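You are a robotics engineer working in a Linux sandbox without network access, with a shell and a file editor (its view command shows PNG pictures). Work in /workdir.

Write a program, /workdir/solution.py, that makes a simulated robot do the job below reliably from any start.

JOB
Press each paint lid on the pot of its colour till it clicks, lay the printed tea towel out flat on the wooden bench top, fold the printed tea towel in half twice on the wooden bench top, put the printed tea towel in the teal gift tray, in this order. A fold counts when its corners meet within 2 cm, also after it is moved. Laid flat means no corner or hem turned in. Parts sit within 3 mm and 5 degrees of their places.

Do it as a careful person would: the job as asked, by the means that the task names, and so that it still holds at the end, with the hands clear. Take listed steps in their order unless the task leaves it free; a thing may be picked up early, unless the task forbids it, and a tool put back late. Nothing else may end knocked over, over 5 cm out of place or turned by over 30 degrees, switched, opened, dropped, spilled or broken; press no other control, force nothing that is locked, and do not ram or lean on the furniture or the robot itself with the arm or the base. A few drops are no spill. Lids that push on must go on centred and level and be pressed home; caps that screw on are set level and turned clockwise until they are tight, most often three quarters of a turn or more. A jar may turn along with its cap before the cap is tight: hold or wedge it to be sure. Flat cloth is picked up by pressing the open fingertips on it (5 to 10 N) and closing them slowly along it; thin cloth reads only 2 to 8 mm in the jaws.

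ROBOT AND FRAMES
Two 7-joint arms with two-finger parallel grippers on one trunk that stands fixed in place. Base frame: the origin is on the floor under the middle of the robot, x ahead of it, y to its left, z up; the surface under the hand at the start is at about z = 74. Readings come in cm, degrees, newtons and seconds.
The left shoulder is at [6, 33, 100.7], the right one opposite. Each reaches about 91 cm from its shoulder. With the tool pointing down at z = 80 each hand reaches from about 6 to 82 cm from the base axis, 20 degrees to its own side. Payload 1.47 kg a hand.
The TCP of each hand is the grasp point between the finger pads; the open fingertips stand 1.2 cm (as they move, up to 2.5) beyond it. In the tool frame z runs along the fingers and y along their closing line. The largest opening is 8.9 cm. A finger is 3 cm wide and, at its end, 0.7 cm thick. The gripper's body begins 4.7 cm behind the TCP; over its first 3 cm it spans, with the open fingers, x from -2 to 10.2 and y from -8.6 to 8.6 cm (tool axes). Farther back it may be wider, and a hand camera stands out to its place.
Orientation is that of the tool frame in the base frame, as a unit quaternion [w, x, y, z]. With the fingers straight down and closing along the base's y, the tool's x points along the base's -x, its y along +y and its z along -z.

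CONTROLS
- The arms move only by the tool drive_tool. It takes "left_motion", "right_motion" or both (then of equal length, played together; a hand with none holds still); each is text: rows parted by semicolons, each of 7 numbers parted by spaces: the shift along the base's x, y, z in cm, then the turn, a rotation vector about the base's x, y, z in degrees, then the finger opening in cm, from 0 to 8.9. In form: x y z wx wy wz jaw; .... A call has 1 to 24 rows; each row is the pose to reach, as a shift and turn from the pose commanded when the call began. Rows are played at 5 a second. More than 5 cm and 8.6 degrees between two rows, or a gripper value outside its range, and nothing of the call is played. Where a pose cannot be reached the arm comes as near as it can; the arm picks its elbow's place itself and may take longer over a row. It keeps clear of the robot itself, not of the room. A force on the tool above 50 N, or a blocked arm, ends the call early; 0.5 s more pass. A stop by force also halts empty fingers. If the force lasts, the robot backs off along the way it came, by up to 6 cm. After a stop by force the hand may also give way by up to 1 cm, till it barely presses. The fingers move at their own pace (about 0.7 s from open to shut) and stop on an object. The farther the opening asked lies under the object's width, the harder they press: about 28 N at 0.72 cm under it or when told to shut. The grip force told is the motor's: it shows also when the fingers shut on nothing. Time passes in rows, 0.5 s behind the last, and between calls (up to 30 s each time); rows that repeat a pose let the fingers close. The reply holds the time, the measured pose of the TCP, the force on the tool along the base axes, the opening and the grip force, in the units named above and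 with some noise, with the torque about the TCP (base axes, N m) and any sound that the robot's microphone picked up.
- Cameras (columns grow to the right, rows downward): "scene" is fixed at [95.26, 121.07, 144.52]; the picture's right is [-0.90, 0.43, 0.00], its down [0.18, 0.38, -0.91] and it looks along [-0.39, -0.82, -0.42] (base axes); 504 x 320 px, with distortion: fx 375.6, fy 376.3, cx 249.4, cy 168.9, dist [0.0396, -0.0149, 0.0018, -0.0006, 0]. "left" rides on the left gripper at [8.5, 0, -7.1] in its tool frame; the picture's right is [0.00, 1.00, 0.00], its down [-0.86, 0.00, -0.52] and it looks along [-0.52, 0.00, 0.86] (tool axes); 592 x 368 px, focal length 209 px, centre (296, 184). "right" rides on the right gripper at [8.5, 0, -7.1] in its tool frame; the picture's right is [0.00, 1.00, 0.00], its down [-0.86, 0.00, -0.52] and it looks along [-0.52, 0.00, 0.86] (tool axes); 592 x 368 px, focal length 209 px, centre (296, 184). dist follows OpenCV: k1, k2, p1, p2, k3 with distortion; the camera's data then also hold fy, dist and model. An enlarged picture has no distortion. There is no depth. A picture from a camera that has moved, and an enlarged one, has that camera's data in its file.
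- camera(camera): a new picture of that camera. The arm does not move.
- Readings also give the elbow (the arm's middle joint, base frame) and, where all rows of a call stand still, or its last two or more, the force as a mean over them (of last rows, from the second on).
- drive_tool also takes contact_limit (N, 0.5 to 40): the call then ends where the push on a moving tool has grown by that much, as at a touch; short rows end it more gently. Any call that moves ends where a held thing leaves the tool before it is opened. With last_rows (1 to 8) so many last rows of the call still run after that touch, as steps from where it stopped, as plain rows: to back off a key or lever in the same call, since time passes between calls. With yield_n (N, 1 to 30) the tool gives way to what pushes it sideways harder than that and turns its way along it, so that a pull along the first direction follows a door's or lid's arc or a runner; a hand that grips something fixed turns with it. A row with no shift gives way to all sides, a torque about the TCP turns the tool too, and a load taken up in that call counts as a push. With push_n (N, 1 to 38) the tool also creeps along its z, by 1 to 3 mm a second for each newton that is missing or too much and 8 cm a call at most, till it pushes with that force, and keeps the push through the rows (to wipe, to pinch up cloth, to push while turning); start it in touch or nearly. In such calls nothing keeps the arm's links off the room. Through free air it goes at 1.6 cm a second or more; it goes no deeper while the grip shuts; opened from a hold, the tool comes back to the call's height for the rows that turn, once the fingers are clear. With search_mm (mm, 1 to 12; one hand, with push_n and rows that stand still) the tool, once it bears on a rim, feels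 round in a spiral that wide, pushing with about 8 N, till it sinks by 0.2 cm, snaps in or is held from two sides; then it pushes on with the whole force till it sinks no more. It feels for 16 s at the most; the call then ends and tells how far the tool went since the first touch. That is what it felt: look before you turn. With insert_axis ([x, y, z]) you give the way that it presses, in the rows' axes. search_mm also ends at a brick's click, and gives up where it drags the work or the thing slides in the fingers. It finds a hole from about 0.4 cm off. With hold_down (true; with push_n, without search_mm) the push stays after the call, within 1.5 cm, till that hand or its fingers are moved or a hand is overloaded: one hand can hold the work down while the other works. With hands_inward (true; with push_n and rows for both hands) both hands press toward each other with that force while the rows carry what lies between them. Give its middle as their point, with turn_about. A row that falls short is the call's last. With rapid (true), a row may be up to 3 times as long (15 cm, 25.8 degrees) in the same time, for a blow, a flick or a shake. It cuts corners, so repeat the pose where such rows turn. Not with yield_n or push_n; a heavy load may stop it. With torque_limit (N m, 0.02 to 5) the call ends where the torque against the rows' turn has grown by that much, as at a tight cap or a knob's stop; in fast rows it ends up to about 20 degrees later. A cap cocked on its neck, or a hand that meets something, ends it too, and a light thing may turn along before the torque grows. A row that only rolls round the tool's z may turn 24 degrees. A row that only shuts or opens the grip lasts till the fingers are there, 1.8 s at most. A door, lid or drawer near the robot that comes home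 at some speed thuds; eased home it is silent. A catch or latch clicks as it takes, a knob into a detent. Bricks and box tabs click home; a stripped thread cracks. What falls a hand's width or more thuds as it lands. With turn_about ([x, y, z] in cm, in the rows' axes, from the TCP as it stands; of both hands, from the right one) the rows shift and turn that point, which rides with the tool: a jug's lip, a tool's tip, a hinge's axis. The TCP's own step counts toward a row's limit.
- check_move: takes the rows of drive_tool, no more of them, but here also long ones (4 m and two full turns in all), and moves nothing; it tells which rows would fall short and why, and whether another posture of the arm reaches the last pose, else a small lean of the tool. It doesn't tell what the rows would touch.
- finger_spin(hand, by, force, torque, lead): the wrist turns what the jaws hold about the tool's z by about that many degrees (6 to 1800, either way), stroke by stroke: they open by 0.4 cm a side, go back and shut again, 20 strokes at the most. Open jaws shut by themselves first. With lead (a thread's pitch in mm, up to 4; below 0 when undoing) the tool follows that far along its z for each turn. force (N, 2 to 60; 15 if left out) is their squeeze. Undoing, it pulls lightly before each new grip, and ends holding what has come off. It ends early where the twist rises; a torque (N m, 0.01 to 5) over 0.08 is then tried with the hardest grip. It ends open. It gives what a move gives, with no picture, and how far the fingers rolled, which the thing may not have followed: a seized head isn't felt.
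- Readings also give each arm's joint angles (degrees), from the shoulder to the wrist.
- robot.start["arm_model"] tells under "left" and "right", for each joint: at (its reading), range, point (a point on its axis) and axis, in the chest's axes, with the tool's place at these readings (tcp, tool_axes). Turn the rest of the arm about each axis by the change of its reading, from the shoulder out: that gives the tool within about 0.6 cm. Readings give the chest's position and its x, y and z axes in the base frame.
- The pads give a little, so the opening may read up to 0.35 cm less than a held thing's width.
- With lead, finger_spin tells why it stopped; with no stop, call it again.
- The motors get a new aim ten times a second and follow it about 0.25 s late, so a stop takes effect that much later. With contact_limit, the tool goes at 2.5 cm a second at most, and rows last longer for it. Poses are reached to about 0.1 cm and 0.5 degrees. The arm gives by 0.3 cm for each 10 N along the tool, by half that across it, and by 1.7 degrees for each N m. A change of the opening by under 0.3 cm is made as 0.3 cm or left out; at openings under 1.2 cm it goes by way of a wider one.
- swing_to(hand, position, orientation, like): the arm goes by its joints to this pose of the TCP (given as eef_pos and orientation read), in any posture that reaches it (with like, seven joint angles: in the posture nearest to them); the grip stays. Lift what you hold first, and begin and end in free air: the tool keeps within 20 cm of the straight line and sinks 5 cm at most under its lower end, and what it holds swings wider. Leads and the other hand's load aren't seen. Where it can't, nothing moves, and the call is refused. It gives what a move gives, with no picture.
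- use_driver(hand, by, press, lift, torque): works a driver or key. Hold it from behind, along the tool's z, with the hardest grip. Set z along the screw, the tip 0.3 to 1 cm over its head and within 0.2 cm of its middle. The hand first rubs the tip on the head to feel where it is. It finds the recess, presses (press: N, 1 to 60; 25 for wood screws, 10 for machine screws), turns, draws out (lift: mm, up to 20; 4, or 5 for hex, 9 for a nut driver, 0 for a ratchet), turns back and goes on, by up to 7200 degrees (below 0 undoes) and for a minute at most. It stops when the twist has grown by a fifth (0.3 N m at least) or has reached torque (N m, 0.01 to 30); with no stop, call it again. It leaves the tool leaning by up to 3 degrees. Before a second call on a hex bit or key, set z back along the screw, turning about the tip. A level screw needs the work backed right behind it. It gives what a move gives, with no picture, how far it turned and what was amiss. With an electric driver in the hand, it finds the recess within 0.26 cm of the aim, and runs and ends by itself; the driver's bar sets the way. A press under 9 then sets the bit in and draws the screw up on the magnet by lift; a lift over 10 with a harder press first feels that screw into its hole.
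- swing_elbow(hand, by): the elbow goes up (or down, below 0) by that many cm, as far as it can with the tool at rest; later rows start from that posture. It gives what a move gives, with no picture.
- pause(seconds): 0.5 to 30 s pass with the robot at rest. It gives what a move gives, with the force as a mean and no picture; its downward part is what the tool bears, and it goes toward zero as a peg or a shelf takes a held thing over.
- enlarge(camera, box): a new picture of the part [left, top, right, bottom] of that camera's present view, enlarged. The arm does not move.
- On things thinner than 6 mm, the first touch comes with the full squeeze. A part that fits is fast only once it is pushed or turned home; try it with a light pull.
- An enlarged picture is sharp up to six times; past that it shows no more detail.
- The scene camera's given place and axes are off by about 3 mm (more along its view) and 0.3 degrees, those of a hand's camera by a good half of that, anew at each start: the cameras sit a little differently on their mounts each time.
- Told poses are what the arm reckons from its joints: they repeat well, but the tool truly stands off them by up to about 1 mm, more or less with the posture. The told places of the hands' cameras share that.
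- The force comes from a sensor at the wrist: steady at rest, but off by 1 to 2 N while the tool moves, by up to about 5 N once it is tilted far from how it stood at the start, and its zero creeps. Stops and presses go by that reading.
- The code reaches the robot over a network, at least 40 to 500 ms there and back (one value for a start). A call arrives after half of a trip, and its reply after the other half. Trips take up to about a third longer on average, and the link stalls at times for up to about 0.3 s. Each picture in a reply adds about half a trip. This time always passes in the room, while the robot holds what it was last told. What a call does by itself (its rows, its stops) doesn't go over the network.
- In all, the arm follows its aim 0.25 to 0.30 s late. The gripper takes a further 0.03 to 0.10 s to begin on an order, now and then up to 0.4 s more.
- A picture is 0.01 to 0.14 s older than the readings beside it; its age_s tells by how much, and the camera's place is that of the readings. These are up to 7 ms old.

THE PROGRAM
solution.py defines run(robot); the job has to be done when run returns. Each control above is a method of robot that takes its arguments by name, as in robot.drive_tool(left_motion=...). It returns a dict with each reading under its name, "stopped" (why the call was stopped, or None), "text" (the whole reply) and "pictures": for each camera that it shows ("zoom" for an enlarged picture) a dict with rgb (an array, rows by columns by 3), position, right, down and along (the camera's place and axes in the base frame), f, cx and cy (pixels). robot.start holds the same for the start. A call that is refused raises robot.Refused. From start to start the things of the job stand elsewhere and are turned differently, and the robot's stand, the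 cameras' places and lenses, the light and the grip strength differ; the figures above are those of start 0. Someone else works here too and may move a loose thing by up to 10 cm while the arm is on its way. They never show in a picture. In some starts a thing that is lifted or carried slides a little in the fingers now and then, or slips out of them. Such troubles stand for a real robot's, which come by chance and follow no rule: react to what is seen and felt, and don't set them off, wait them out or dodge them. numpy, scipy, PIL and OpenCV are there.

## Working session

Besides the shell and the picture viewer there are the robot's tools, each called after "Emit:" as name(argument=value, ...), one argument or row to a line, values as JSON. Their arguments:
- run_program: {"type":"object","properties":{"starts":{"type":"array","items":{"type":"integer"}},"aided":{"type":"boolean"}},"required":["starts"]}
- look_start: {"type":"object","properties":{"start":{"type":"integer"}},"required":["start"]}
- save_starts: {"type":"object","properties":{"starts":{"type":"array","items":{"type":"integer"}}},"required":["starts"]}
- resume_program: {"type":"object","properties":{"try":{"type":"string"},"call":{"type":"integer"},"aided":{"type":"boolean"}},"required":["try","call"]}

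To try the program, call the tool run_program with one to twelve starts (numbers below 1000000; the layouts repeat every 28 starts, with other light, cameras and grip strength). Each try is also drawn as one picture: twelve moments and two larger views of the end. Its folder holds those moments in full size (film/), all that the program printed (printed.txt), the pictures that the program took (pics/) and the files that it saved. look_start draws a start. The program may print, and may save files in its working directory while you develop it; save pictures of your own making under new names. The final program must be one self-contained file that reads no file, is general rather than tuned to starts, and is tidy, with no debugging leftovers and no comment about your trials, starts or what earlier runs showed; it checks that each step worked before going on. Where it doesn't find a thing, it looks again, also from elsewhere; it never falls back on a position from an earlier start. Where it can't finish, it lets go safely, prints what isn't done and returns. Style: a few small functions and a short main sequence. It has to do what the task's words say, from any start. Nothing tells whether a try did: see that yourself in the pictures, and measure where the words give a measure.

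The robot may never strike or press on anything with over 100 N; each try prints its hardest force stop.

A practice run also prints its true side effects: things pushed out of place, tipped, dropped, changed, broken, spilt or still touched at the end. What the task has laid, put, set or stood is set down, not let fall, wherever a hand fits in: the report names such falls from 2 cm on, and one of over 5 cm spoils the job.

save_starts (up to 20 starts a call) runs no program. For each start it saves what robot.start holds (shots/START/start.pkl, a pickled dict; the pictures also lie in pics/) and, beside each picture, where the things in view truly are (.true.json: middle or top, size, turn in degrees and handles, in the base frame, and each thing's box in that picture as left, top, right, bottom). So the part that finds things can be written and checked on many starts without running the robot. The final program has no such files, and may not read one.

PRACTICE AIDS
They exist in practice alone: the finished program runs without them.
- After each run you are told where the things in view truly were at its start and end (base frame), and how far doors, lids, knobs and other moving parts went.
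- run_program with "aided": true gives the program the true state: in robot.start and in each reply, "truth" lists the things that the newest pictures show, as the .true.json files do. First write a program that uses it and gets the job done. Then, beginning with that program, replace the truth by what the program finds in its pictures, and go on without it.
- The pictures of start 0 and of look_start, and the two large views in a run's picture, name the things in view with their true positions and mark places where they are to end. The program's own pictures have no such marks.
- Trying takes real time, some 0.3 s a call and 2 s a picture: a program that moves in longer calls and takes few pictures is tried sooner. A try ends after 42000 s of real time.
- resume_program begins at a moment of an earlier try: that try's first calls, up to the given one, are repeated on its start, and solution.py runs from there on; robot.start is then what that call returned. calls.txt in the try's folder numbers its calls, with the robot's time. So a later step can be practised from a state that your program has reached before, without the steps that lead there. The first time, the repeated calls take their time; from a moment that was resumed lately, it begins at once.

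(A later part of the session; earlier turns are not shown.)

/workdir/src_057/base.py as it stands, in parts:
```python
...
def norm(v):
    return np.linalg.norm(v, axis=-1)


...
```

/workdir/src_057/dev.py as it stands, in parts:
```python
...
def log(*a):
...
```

View /workdir/tmp/a.png

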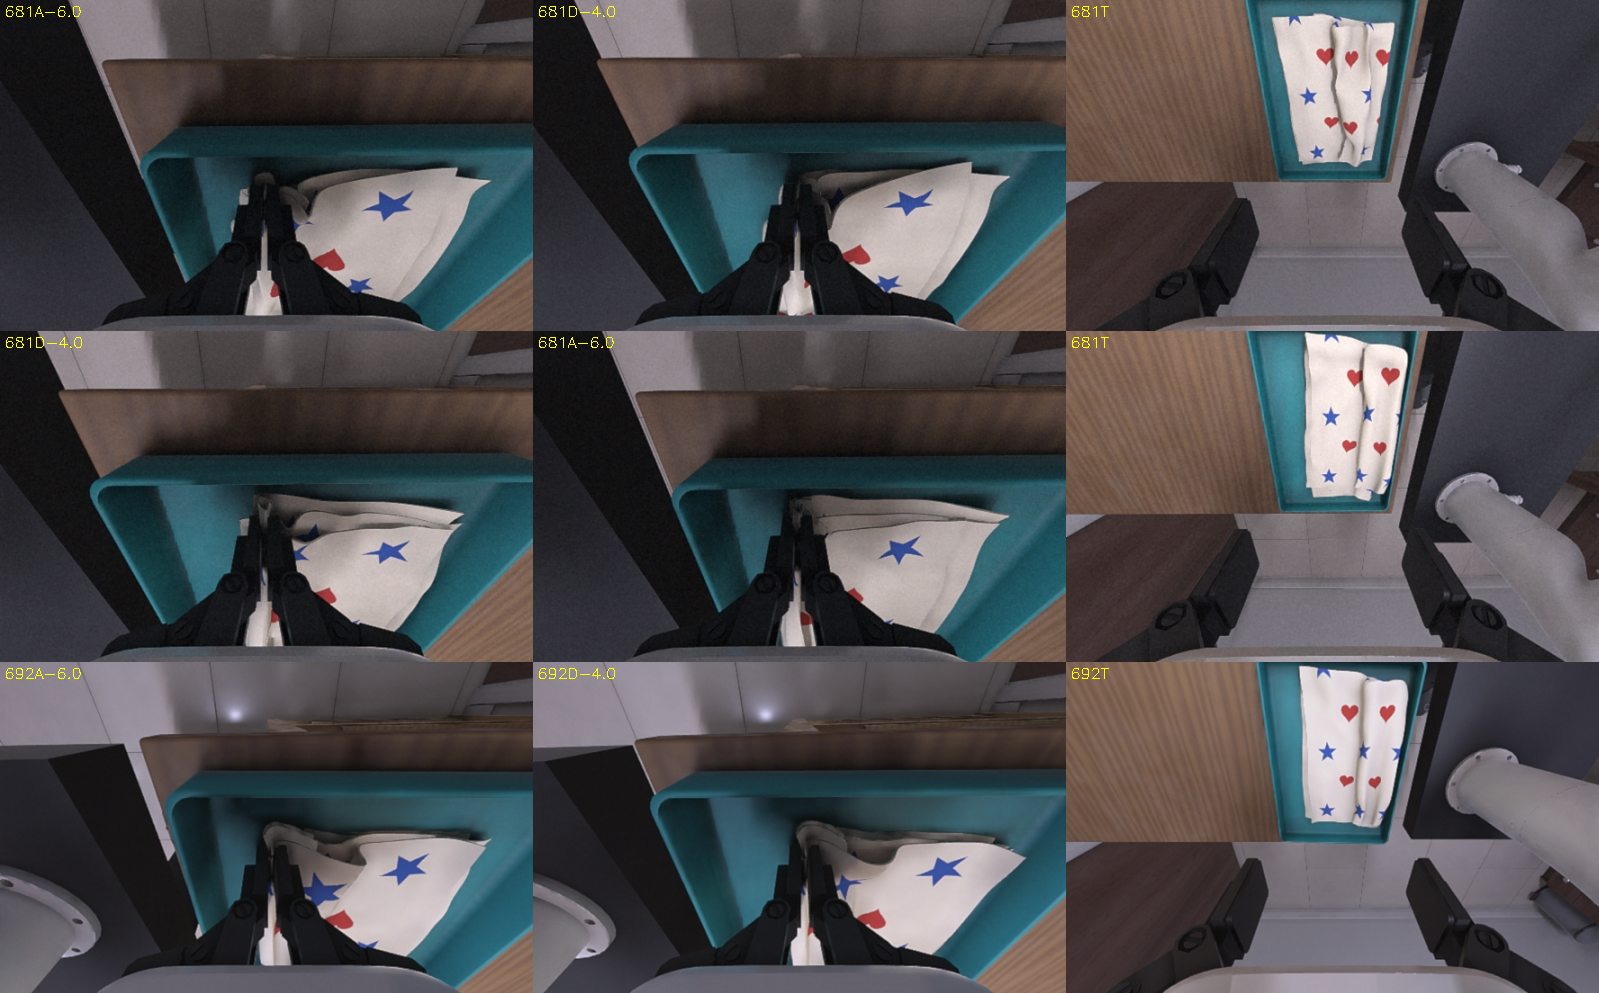

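```bash
cd /workdir; cat > tmp/h4.py <<'E'
import re,glob,sys,numpy as np,ast,pickle
sys.path.insert(0,'tmp'); from g10 import C
np.set_printoptions(precision=1,suppress=True,linewidth=220,sign=' ',floatmode='fixed')
def load():
  R=[]
  for d in sorted(glob.glob('/workdir/runs/05[368]_start*')):
    L=open(d+'/log.txt').read().split('\n'); cur=None
    for i,l in enumerate(L):
        k=l.split(' ')[0]
        if 'TW (' not in l: continue
        if k=='VIEW_flat':
            c=C(l); near=np.argsort(c[:,0]); T=near[:2]; B=near[2:]
            T=T[np.argsort(c[T,1])]; B=B[np.argsort(c[B,1])]; order=[B[0],T[0],T[1],B[1]]; cur={'name':d[-12:-9]+'_'+d[-3:],'d':d,'flat':c[order],'turn':int(l.split()[1]),'nf':0}; continue
        if cur is None: continue
        c=C(l)[order]
        if k=='FOLDED' and 'F1' not in cur: cur['F1']=c; cur['F1pic']=int(re.search(r'PIC (\d+)',''.join(x for x in L[i-2:i] if 'PIC' in x))[1])
        elif k=='SLID': cur['SL']=c; cur['slid']=cur.get('slid',0)+1
        elif k=='ENDS' and l.split()[1]=='2': cur['E2']=c; cur['nf']+=1; cur['ends2']=[np.array(ast.literal_eval(s)) for s in re.findall(r'\[[^]]*\]',l)[:2]]
        elif k=='HELD' and 'E2' in cur and 'J' not in cur: cur['w2']=[float(v) for v in l.split()[2:4]]; cur['H2']=c
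        elif k=='TAILS' and 'E2' in cur: cur['T2']=c
        elif k=='LOOSE': cur['LO']=c
        elif k=='JUDGE': cur['J']=c; R.append(cur)
  return R
if __name__=='__main__':
  A=[]
  for s in load():
    f,j=s['F1'],s['J']
    if np.ptp(j[:,:2],axis=0).max()>8: continue
    a=[f[2,0]-f[3,0],f[2,1]-f[3,1],f[2,2],f[3,2],f[1,0]-f[0,0],f[1,1]-f[0,1], j[2,0]-j[3,0],-(j[2,1]-j[3,1]),j[2,2],j[3,2],j[1,0]-j[0,0],j[1,1]-j[0,1],(j[2:,0].mean()-j[:2,0].mean()),-(j[2:,1].mean()-j[:2,1].mean())]
    A.append(a); a=np.array(a)
    print(s['name'],'F1 L3-L4',a[:2],'z',a[2:4],'L2-L1',a[4:6],'| J L3-L4',a[6:8],'z',a[8:10],'L2-L1',a[10:12],'top-bot',a[12:],s['w2'],s['nf'],'%.1f'%np.linalg.norm(j[:,None,:2]-j[:,:2],axis=-1).max())
  A=np.array(A); np.set_printoptions(precision=2); print(len(A),A.mean(0),A.std(0)); print('d hem',(A[:,6]-A[:,0]).mean(),(A[:,6]-A[:,0]).std(),np.corrcoef(A[:,6],A[:,0])[0,1],'d sel',(A[:,7]-A[:,1]).mean(),(A[:,7]-A[:,1]).std())
E
python tmp/h4.py
```

```text
053_616 F1 L3-L4 [-0.4 -1.2] z [ 1.6  1.3] L2-L1 [-1.3 -0.4] | J L3-L4 [ 0.1  0.3] z [ 0.1  0.4] L2-L1 [-1.0 -0.7] top-bot [-0.2  1.5] [0.29, 0.35] 1 2.1
053_616 F1 L3-L4 [-0.6 -1.2] z [ 1.4  0.1] L2-L1 [-0.4 -0.8] | J L3-L4 [-1.4  0.3] z [ 0.5  1.7] L2-L1 [-0.5 -0.6] top-bot [ 0.2  0.1] [0.35, 0.24] 1 1.4
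053_618 F1 L3-L4 [-0.2 -1.5] z [ 1.2  1.0] L2-L1 [ 0.4 -0.9] | J L3-L4 [ 0.3  1.7] z [ 1.3  1.8] L2-L1 [ 0.5 -0.4] top-bot [-0.7 -0.2] [0.32, 0.2] 1 1.7
053_619 F1 L3-L4 [-1.0 -0.2] z [ 1.8  1.2] L2-L1 [ 0.2 -0.8] | J L3-L4 [-2.8 -0.3] z [ 0.4  1.0] L2-L1 [ 0.2 -0.6] top-bot [-1.6  0.2] [0.44, 0.24] 1 3.1
053_619 F1 L3-L4 [-1.8 -1.1] z [ 2.1  0.1] L2-L1 [ 0.0 -0.5] | J L3-L4 [ 1.0  1.2] z [ 0.2  2.1] L2-L1 [-0.1 -0.3] top-bot [-1.5  0.8] [0.36, 0.32] 2 2.0
053_622 F1 L3-L4 [-0.7 -0.8] z [ 0.6  1.3] L2-L1 [-1.4 -0.4] | J L3-L4 [-0.8  1.5] z [ 1.1  1.2] L2-L1 [-1.0 -0.3] top-bot [ 0.5 -1.0] [0.16, 0.24] 1 2.4
053_622 F1 L3-L4 [ 0.1  0.2] z [ 1.9  1.1] L2-L1 [-0.4 -0.8] | J L3-L4 [ 0.2  1.4] z [ 0.5  0.8] L2-L1 [-0.5 -0.8] top-bot [ 0.1 -0.1] [0.2, 0.24] 1 1.4
053_622 F1 L3-L4 [-0.8 -0.2] z [ 2.2  0.9] L2-L1 [-2.1  0.1] | J L3-L4 [ 0.2 -0.1] z [ 0.1  0.8] L2-L1 [-0.8 -1.3] top-bot [ 0.4  0.9] [0.44, 0.28] 1 1.6
053_625 F1 L3-L4 [-1.6 -1.1] z [ 1.1  1.3] L2-L1 [-1.5 -0.1] | J L3-L4 [-1.0  0.5] z [ 0.1  0.9] L2-L1 [-1.7 -0.4] top-bot [ 1.0  0.9] [0.68, 0.31] 1 2.5
053_625 F1 L3-L4 [-0.5 -0.5] z [ 1.0  0.6] L2-L1 [-1.4 -0.1] | J L3-L4 [ 2.0  1.3] z [ 1.3  2.0] L2-L1 [-0.6 -0.8] top-bot [-0.7 -0.2] [0.21, 0.31] 1 2.4
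053_626 F1 L3-L4 [-0.7 -1.4] z [ 1.3  0.5] L2-L1 [ 0.7  0.4] | J L3-L4 [-1.1 -0.2] z [ 0.3  1.5] L2-L1 [ 0.5  0.5] top-bot [ 0.2  0.7] [0.48, 0.55] 1 1.1
053_627 F1 L3-L4 [ 0.0 -1.5] z [ 2.0  1.3] L2-L1 [-1.0 -0.7] | J L3-L4 [ 0.7 -0.4] z [ 0.1  0.6] L2-L1 [-0.7 -0.9] top-bot [ 1.8  0.8] [0.33, 0.33] 1 2.5
053_631 F1 L3-L4 [-0.3 -0.8] z [ 1.3  1.3] L2-L1 [-0.7 -0.2] | J L3-L4 [ 0.3  2.4] z [ 0.8  0.9] L2-L1 [-0.7 -0.2] top-bot [-0.8 -0.2] [0.2, 0.28] 1 2.4
053_631 F1 L3-L4 [-0.7 -0.6] z [ 2.3  0.5] L2-L1 [-0.6 -0.6] | J L3-L4 [-1.7 -0.9] z [ 0.4  1.3] L2-L1 [ 0.0 -0.7] top-bot [-1.1 -1.3] [0.36, 1.2] 2 2.9
053_632 F1 L3-L4 [ 0.0 -1.1] z [ 0.6  0.5] L2-L1 [-1.7  0.0] | J L3-L4 [-0.3  1.9] z [ 0.7  2.1] L2-L1 [-1.4 -0.4] top-bot [-0.0  0.2] [0.32, 0.28] 1 1.9
053_632 F1 L3-L4 [-0.5 -1.2] z [ 0.6  0.1] L2-L1 [ 0.1 -0.2] | J L3-L4 [ 0.1  0.5] z [ 0.9  1.4] L2-L1 [ 0.1 -0.3] top-bot [-0.1 -0.1] [0.24, 0.56] 1 0.5
053_634 F1 L3-L4 [-1.0 -0.3] z [ 2.5  0.1] L2-L1 [-0.2 -1.4] | J L3-L4 [ 0.0  2.0] z [ 2.8  2.3] L2-L1 [ 0.5 -0.9] top-bot [-0.8  0.2] [0.33, 0.2] 1 2.0
053_635 F1 L3-L4 [-1.9 -2.3] z [ 1.9  1.2] L2-L1 [-0.1 -0.8] | J L3-L4 [ 1.3 -1.8] z [ 0.1  0.6] L2-L1 [ 0.2 -0.6] top-bot [-1.2  2.5] [0.24, 0.28] 1 4.1
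053_639 F1 L3-L4 [-2.6 -1.5] z [ 1.1  0.5] L2-L1 [-0.9 -0.7] | J L3-L4 [-3.3  0.2] z [ 0.5  1.1] L2-L1 [-0.7 -0.4] top-bot [-1.0 -1.3] [0.2, 0.76] 1 3.3
053_639 F1 L3-L4 [-0.7 -0.6] z [ 2.3  1.2] L2-L1 [ 0.6 -1.6] | J L3-L4 [ 0.8  0.8] z [ 0.7  1.1] L2-L1 [ 0.4 -1.3] top-bot [-0.7  0.2] [0.36, 0.59] 1 1.5
056_645 F1 L3-L4 [-1.4 -0.5] z [ 1.9  0.1] L2-L1 [ 0.1 -1.4] | J L3-L4 [-3.2 -0.4] z [ 0.5  0.5] L2-L1 [ 1.0 -1.7] top-bot [-2.4  0.7] [0.33, 0.35] 1 4.5
056_645 F1 L3-L4 [-0.3 -0.6] z [ 0.5  0.1] L2-L1 [-0.7 -0.2] | J L3-L4 [ 0.8  0.5] z [ 0.9  1.9] L2-L1 [-0.6 -0.3] top-bot [-0.2  0.3] [0.35, 0.35] 1 0.9
056_646 F1 L3-L4 [-0.1 -0.7] z [ 1.6  1.4] L2-L1 [-1.3 -1.0] | J L3-L4 [ 0.4  1.8] z [ 0.8  1.2] L2-L1 [-0.7 -1.1] top-bot [ 0.1 -0.2] [0.25, 0.29] 1 1.8
056_648 F1 L3-L4 [ 2.3 -1.7] z [ 1.2  0.6] L2-L1 [-1.1  0.6] | J L3-L4 [ 1.5 -0.0] z [ 0.7  1.2] L2-L1 [-0.5 -0.4] top-bot [-0.4 -1.7] [0.35, 0.49] 1 2.1
056_648 F1 L3-L4 [-0.2 -2.1] z [ 0.3  1.5] L2-L1 [-2.2 -0.5] | J L3-L4 [ 0.3 -0.3] z [ 0.9  1.0] L2-L1 [-1.7 -1.3] top-bot [ 0.4 -0.8] [0.29, 0.43] 1 2.1
056_650 F1 L3-L4 [ 1.0 -0.5] z [ 1.2  0.8] L2-L1 [-1.0 -0.5] | J L3-L4 [ 3.0  1.4] z [ 1.0  1.0] L2-L1 [-0.2 -0.6] top-bot [-1.7  0.7] [0.26, 0.2] 1 3.3
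056_651 F1 L3-L4 [-0.1 -0.3] z [ 1.9  0.1] L2-L1 [-0.9 -0.9] | J L3-L4 [ 1.7  0.5] z [ 0.1  2.4] L2-L1 [-0.7 -1.0] top-bot [ 0.3  0.4] [0.42, 0.3] 1 1.8
056_653 F1 L3-L4 [-0.1 -2.0] z [ 1.7  0.1] L2-L1 [ 1.3  0.9] | J L3-L4 [ 0.6  0.6] z [ 0.2  1.3] L2-L1 [ 1.0  0.9] top-bot [ 0.6 -0.1] [0.23, 0.75] 1 1.4
056_655 F1 L3-L4 [-0.7 -2.3] z [ 0.2  1.6] L2-L1 [-0.1 -1.2] | J L3-L4 [-2.0 -0.3] z [ 1.1  1.7] L2-L1 [-0.4 -0.5] top-bot [ 0.3 -1.3] [0.32, 0.41] 1 2.1
056_657 F1 L3-L4 [-0.1 -0.4] z [ 2.3  1.0] L2-L1 [ 0.4  1.4] | J L3-L4 [ 2.4  0.2] z [ 0.7  1.2] L2-L1 [ 0.0  1.0] top-bot [-0.9  1.6] [0.31, 0.23] 1 2.9
056_659 F1 L3-L4 [-0.4 -0.4] z [ 1.9  1.5] L2-L1 [ 0.0 -0.9] | J L3-L4 [-0.2  0.6] z [ 0.1  0.4] L2-L1 [-0.1 -0.8] top-bot [ 1.1  0.6] [1.08, 0.33] 1 1.6
056_659 F1 L3-L4 [-1.5 -1.4] z [ 2.1  0.1] L2-L1 [-0.4 -1.4] | J L3-L4 [-0.5 -1.1] z [ 0.5  1.3] L2-L1 [-0.3 -1.1] top-bot [-0.8 -0.4] [0.33, 0.63] 1 1.7
056_659 F1 L3-L4 [-0.7 -0.4] z [ 0.3  0.1] L2-L1 [ 0.3 -1.5] | J L3-L4 [-0.6  0.6] z [ 1.7  1.7] L2-L1 [ 0.6 -1.5] top-bot [ 1.1  0.8] [0.69, 0.24] 1 2.1
056_662 F1 L3-L4 [ 0.1 -0.7] z [ 1.1  1.0] L2-L1 [-1.1 -0.4] | J L3-L4 [ 0.5  0.5] z [ 1.1  1.1] L2-L1 [-0.3 -0.5] top-bot [-0.1  0.4] [0.89, 0.32] 1 0.9
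056_663 F1 L3-L4 [-1.1 -0.4] z [ 2.2  0.3] L2-L1 [ 0.0  0.3] | J L3-L4 [-2.6  1.7] z [ 0.5  1.4] L2-L1 [ 0.5 -0.4] top-bot [-1.5 -1.4] [0.29, 0.38] 2 3.2
056_663 F1 L3-L4 [-1.7 -0.8] z [ 2.1  1.0] L2-L1 [-0.6 -1.3] | J L3-L4 [-2.3  1.1] z [ 0.5  1.3] L2-L1 [-0.7 -1.1] top-bot [-0.9 -0.7] [0.26, 0.93] 1 2.5
056_663 F1 L3-L4 [-1.4 -0.9] z [ 1.8  0.1] L2-L1 [ 0.2 -0.8] | J L3-L4 [-1.9  1.8] z [ 0.5  1.0] L2-L1 [ 0.4 -0.8] top-bot [-0.8 -0.6] [0.32, 0.64] 1 2.6
056_669 F1 L3-L4 [-0.5 -0.2] z [ 1.1  1.3] L2-L1 [-0.1 -0.4] | J L3-L4 [-0.4  0.8] z [ 0.3  0.9] L2-L1 [ 0.1 -0.1] top-bot [-0.5  0.7] [0.24, 0.28] 1 1.3
056_669 F1 L3-L4 [-0.7  0.0] z [ 0.5  0.1] L2-L1 [-1.1 -0.2] | J L3-L4 [-0.2  0.7] z [ 1.1  1.7] L2-L1 [-1.0 -0.3] top-bot [-1.7  2.5] [0.66, 0.32] 1 3.8
056_669 F1 L3-L4 [ 0.4 -0.7] z [ 0.4  0.8] L2-L1 [-0.8  0.4] | J L3-L4 [ 1.4  0.7] z [ 0.8  1.1] L2-L1 [-0.6 -0.3] top-bot [-0.6 -0.4] [0.21, 0.28] 1 1.7
058_672 F1 L3-L4 [-0.9 -0.4] z [ 0.9  1.3] L2-L1 [-1.6 -0.2] | J L3-L4 [-0.8  0.8] z [ 0.8  1.5] L2-L1 [-1.7 -0.4] top-bot [ 0.1 -0.0] [0.72, 0.4] 1 1.7
058_674 F1 L3-L4 [ 1.5 -1.4] z [ 0.4  0.6] L2-L1 [-1.0  1.4] | J L3-L4 [ 2.3  0.5] z [ 1.0  1.9] L2-L1 [-0.9 -0.5] top-bot [-1.4  0.4] [0.25, 0.22] 1 3.0
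058_675 F1 L3-L4 [-0.1 -1.5] z [ 1.6  0.3] L2-L1 [-1.0 -0.2] | J L3-L4 [ 1.3  0.6] z [ 0.5  0.9] L2-L1 [-0.7 -1.1] top-bot [ 0.6  0.4] [0.24, 0.35] 1 1.6
058_677 F1 L3-L4 [-0.7 -1.0] z [ 1.4  1.0] L2-L1 [-1.3 -0.3] | J L3-L4 [ 4.6  4.4] z [ 0.7  1.8] L2-L1 [-0.9 -0.6] top-bot [-2.4 -1.0] [0.45, 0.39] 1 6.4
058_679 F1 L3-L4 [-0.8 -1.2] z [ 2.2  0.1] L2-L1 [-0.9  0.0] | J L3-L4 [-0.4  1.8] z [ 1.0  1.6] L2-L1 [ 0.4 -0.7] top-bot [-0.5 -0.8] [0.41, 0.24] 1 2.1
058_681 F1 L3-L4 [ 0.5 -1.1] z [ 1.2  1.3] L2-L1 [-1.1 -1.0] | J L3-L4 [ 0.4  2.0] z [ 1.1  1.0] L2-L1 [-0.7 -1.2] top-bot [ 0.1 -0.2] [0.24, 0.32] 1 2.0
058_681 F1 L3-L4 [ 0.0 -0.8] z [ 0.8  0.2] L2-L1 [-0.8 -0.8] | J L3-L4 [ 0.7  0.6] z [ 0.8  1.0] L2-L1 [-0.2 -0.9] top-bot [-1.4  0.4] [0.24, 0.4] 1 2.0
058_682 F1 L3-L4 [ 0.4 -1.7] z [ 0.3  0.5] L2-L1 [-0.5 -0.4] | J L3-L4 [ 0.5 -0.1] z [ 0.7  1.0] L2-L1 [-0.6 -0.6] top-bot [ 0.5 -0.6] [0.24, 0.24] 1 1.4
058_682 F1 L3-L4 [-1.4 -0.7] z [ 2.0  0.1] L2-L1 [-0.5 -0.8] | J L3-L4 [-3.1  0.7] z [ 0.4  1.0] L2-L1 [ 0.2 -0.4] top-bot [-2.5 -0.4] [0.36, 0.48] 2 4.2
058_686 F1 L3-L4 [ 0.2 -0.9] z [ 0.9  0.9] L2-L1 [-0.9 -0.2] | J L3-L4 [ 1.5  0.8] z [ 1.2  1.5] L2-L1 [-0.4 -0.2] top-bot [-1.0  1.1] [0.33, 0.26] 2 2.2
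058_690 F1 L3-L4 [-1.2 -0.6] z [ 1.9  1.2] L2-L1 [-0.4 -1.4] | J L3-L4 [-0.7  1.2] z [ 0.4  2.0] L2-L1 [-0.8 -1.4] top-bot [-0.2 -1.5] [0.97, 0.4] 1 2.8
058_692 F1 L3-L4 [ 0.4 -1.4] z [ 0.6  0.6] L2-L1 [-1.6 -1.3] | J L3-L4 [ 0.7  1.0] z [ 0.6  1.9] L2-L1 [-0.9 -1.2] top-bot [ 0.1 -0.3] [0.24, 0.35] 1 1.5
058_695 F1 L3-L4 [-1.1 -1.7] z [ 1.9  1.0] L2-L1 [ 0.3 -0.4] | J L3-L4 [-1.3 -0.6] z [ 0.1  1.0] L2-L1 [ 0.5 -0.3] top-bot [-0.7  1.1] [0.39, 0.56] 1 1.7
058_697 F1 L3-L4 [ 1.1 -0.7] z [ 1.0  1.2] L2-L1 [-1.2 -0.4] | J L3-L4 [ 1.7  1.0] z [ 0.9  1.1] L2-L1 [-0.5 -1.0] top-bot [-0.8  0.7] [0.25, 0.28] 2 2.0
54 [-0.47 -0.94  1.37  0.74 -0.62 -0.47  0.01  0.71  0.69  1.30 -0.35 -0.63 -0.45  0.09] [ 0.86  0.58  0.65  0.50  0.73  0.66  1.59  0.99  0.47  0.48  0.64  0.51  0.91  0.90]
d hem 0.47962962962962935 1.2703717201159008 0.6025746773479311 d sel 1.655555555555556 0.9698542591289774
```

```bash
cd /workdir; ls; ls src; wc -l src/*
```

```text
pics
runs
shots
solution.py
src
src_012
src_013
src_019
src_021
src_022
src_025
src_027
src_028
src_029
src_030
src_034
src_037
src_038
src_039
src_040
src_041
src_042
src_045
src_047
src_053
src_056
src_057
start0
tmp
tools
base.py
cloth.py
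clothsee.py
dev.py
devcloth.py
dry.py
dry2.py
e1.py
e10.py
e11.py
e12.py
e13.py
e14.py
e15.py
e16.py
e17.py
e18.py
e19.py
e2.py
e20.py
e21.py
e22.py
e23.py
e24.py
e25.py
e26.py
e27.py
e28.py
e29.py
e3.py
e30.py
e31.py
e32.py
e33.py
e4.py
e5.py
e6.py
e7.py
e8.py
e9.py
geom.py
lids.py
lidsee.py
main.py
   217 src/base.py
   692 src/cloth.py
   130 src/clothsee.py
    73 src/dev.py
    44 src/devcloth.py
    99 src/dry.py
   164 src/dry2.py
    17 src/e1.py
    57 src/e10.py
   115 src/e11.py
   114 src/e12.py
   119 src/e13.py
   152 src/e14.py
   121 src/e15.py
    10 src/e16.py
    19 src/e17.py
    35 src/e18.py
     9 src/e19.py
    18 src/e2.py
   114 src/e20.py
    12 src/e21.py
    48 src/e22.py
    66 src/e23.py
    77 src/e24.py
    65 src/e25.py
    62 src/e26.py
    95 src/e27.py
   129 src/e28.py
     9 src/e29.py
   132 src/e3.py
    26 src/e30.py
    23 src/e31.py
    45 src/e32.py
    84 src/e33.py
   167 src/e4.py
   107 src/e5.py
    22 src/e6.py
    26 src/e7.py
   289 src/e8.py
    96 src/e9.py
    66 src/geom.py
   234 src/lids.py
    92 src/lidsee.py
    25 src/main.py
  4316 total
```

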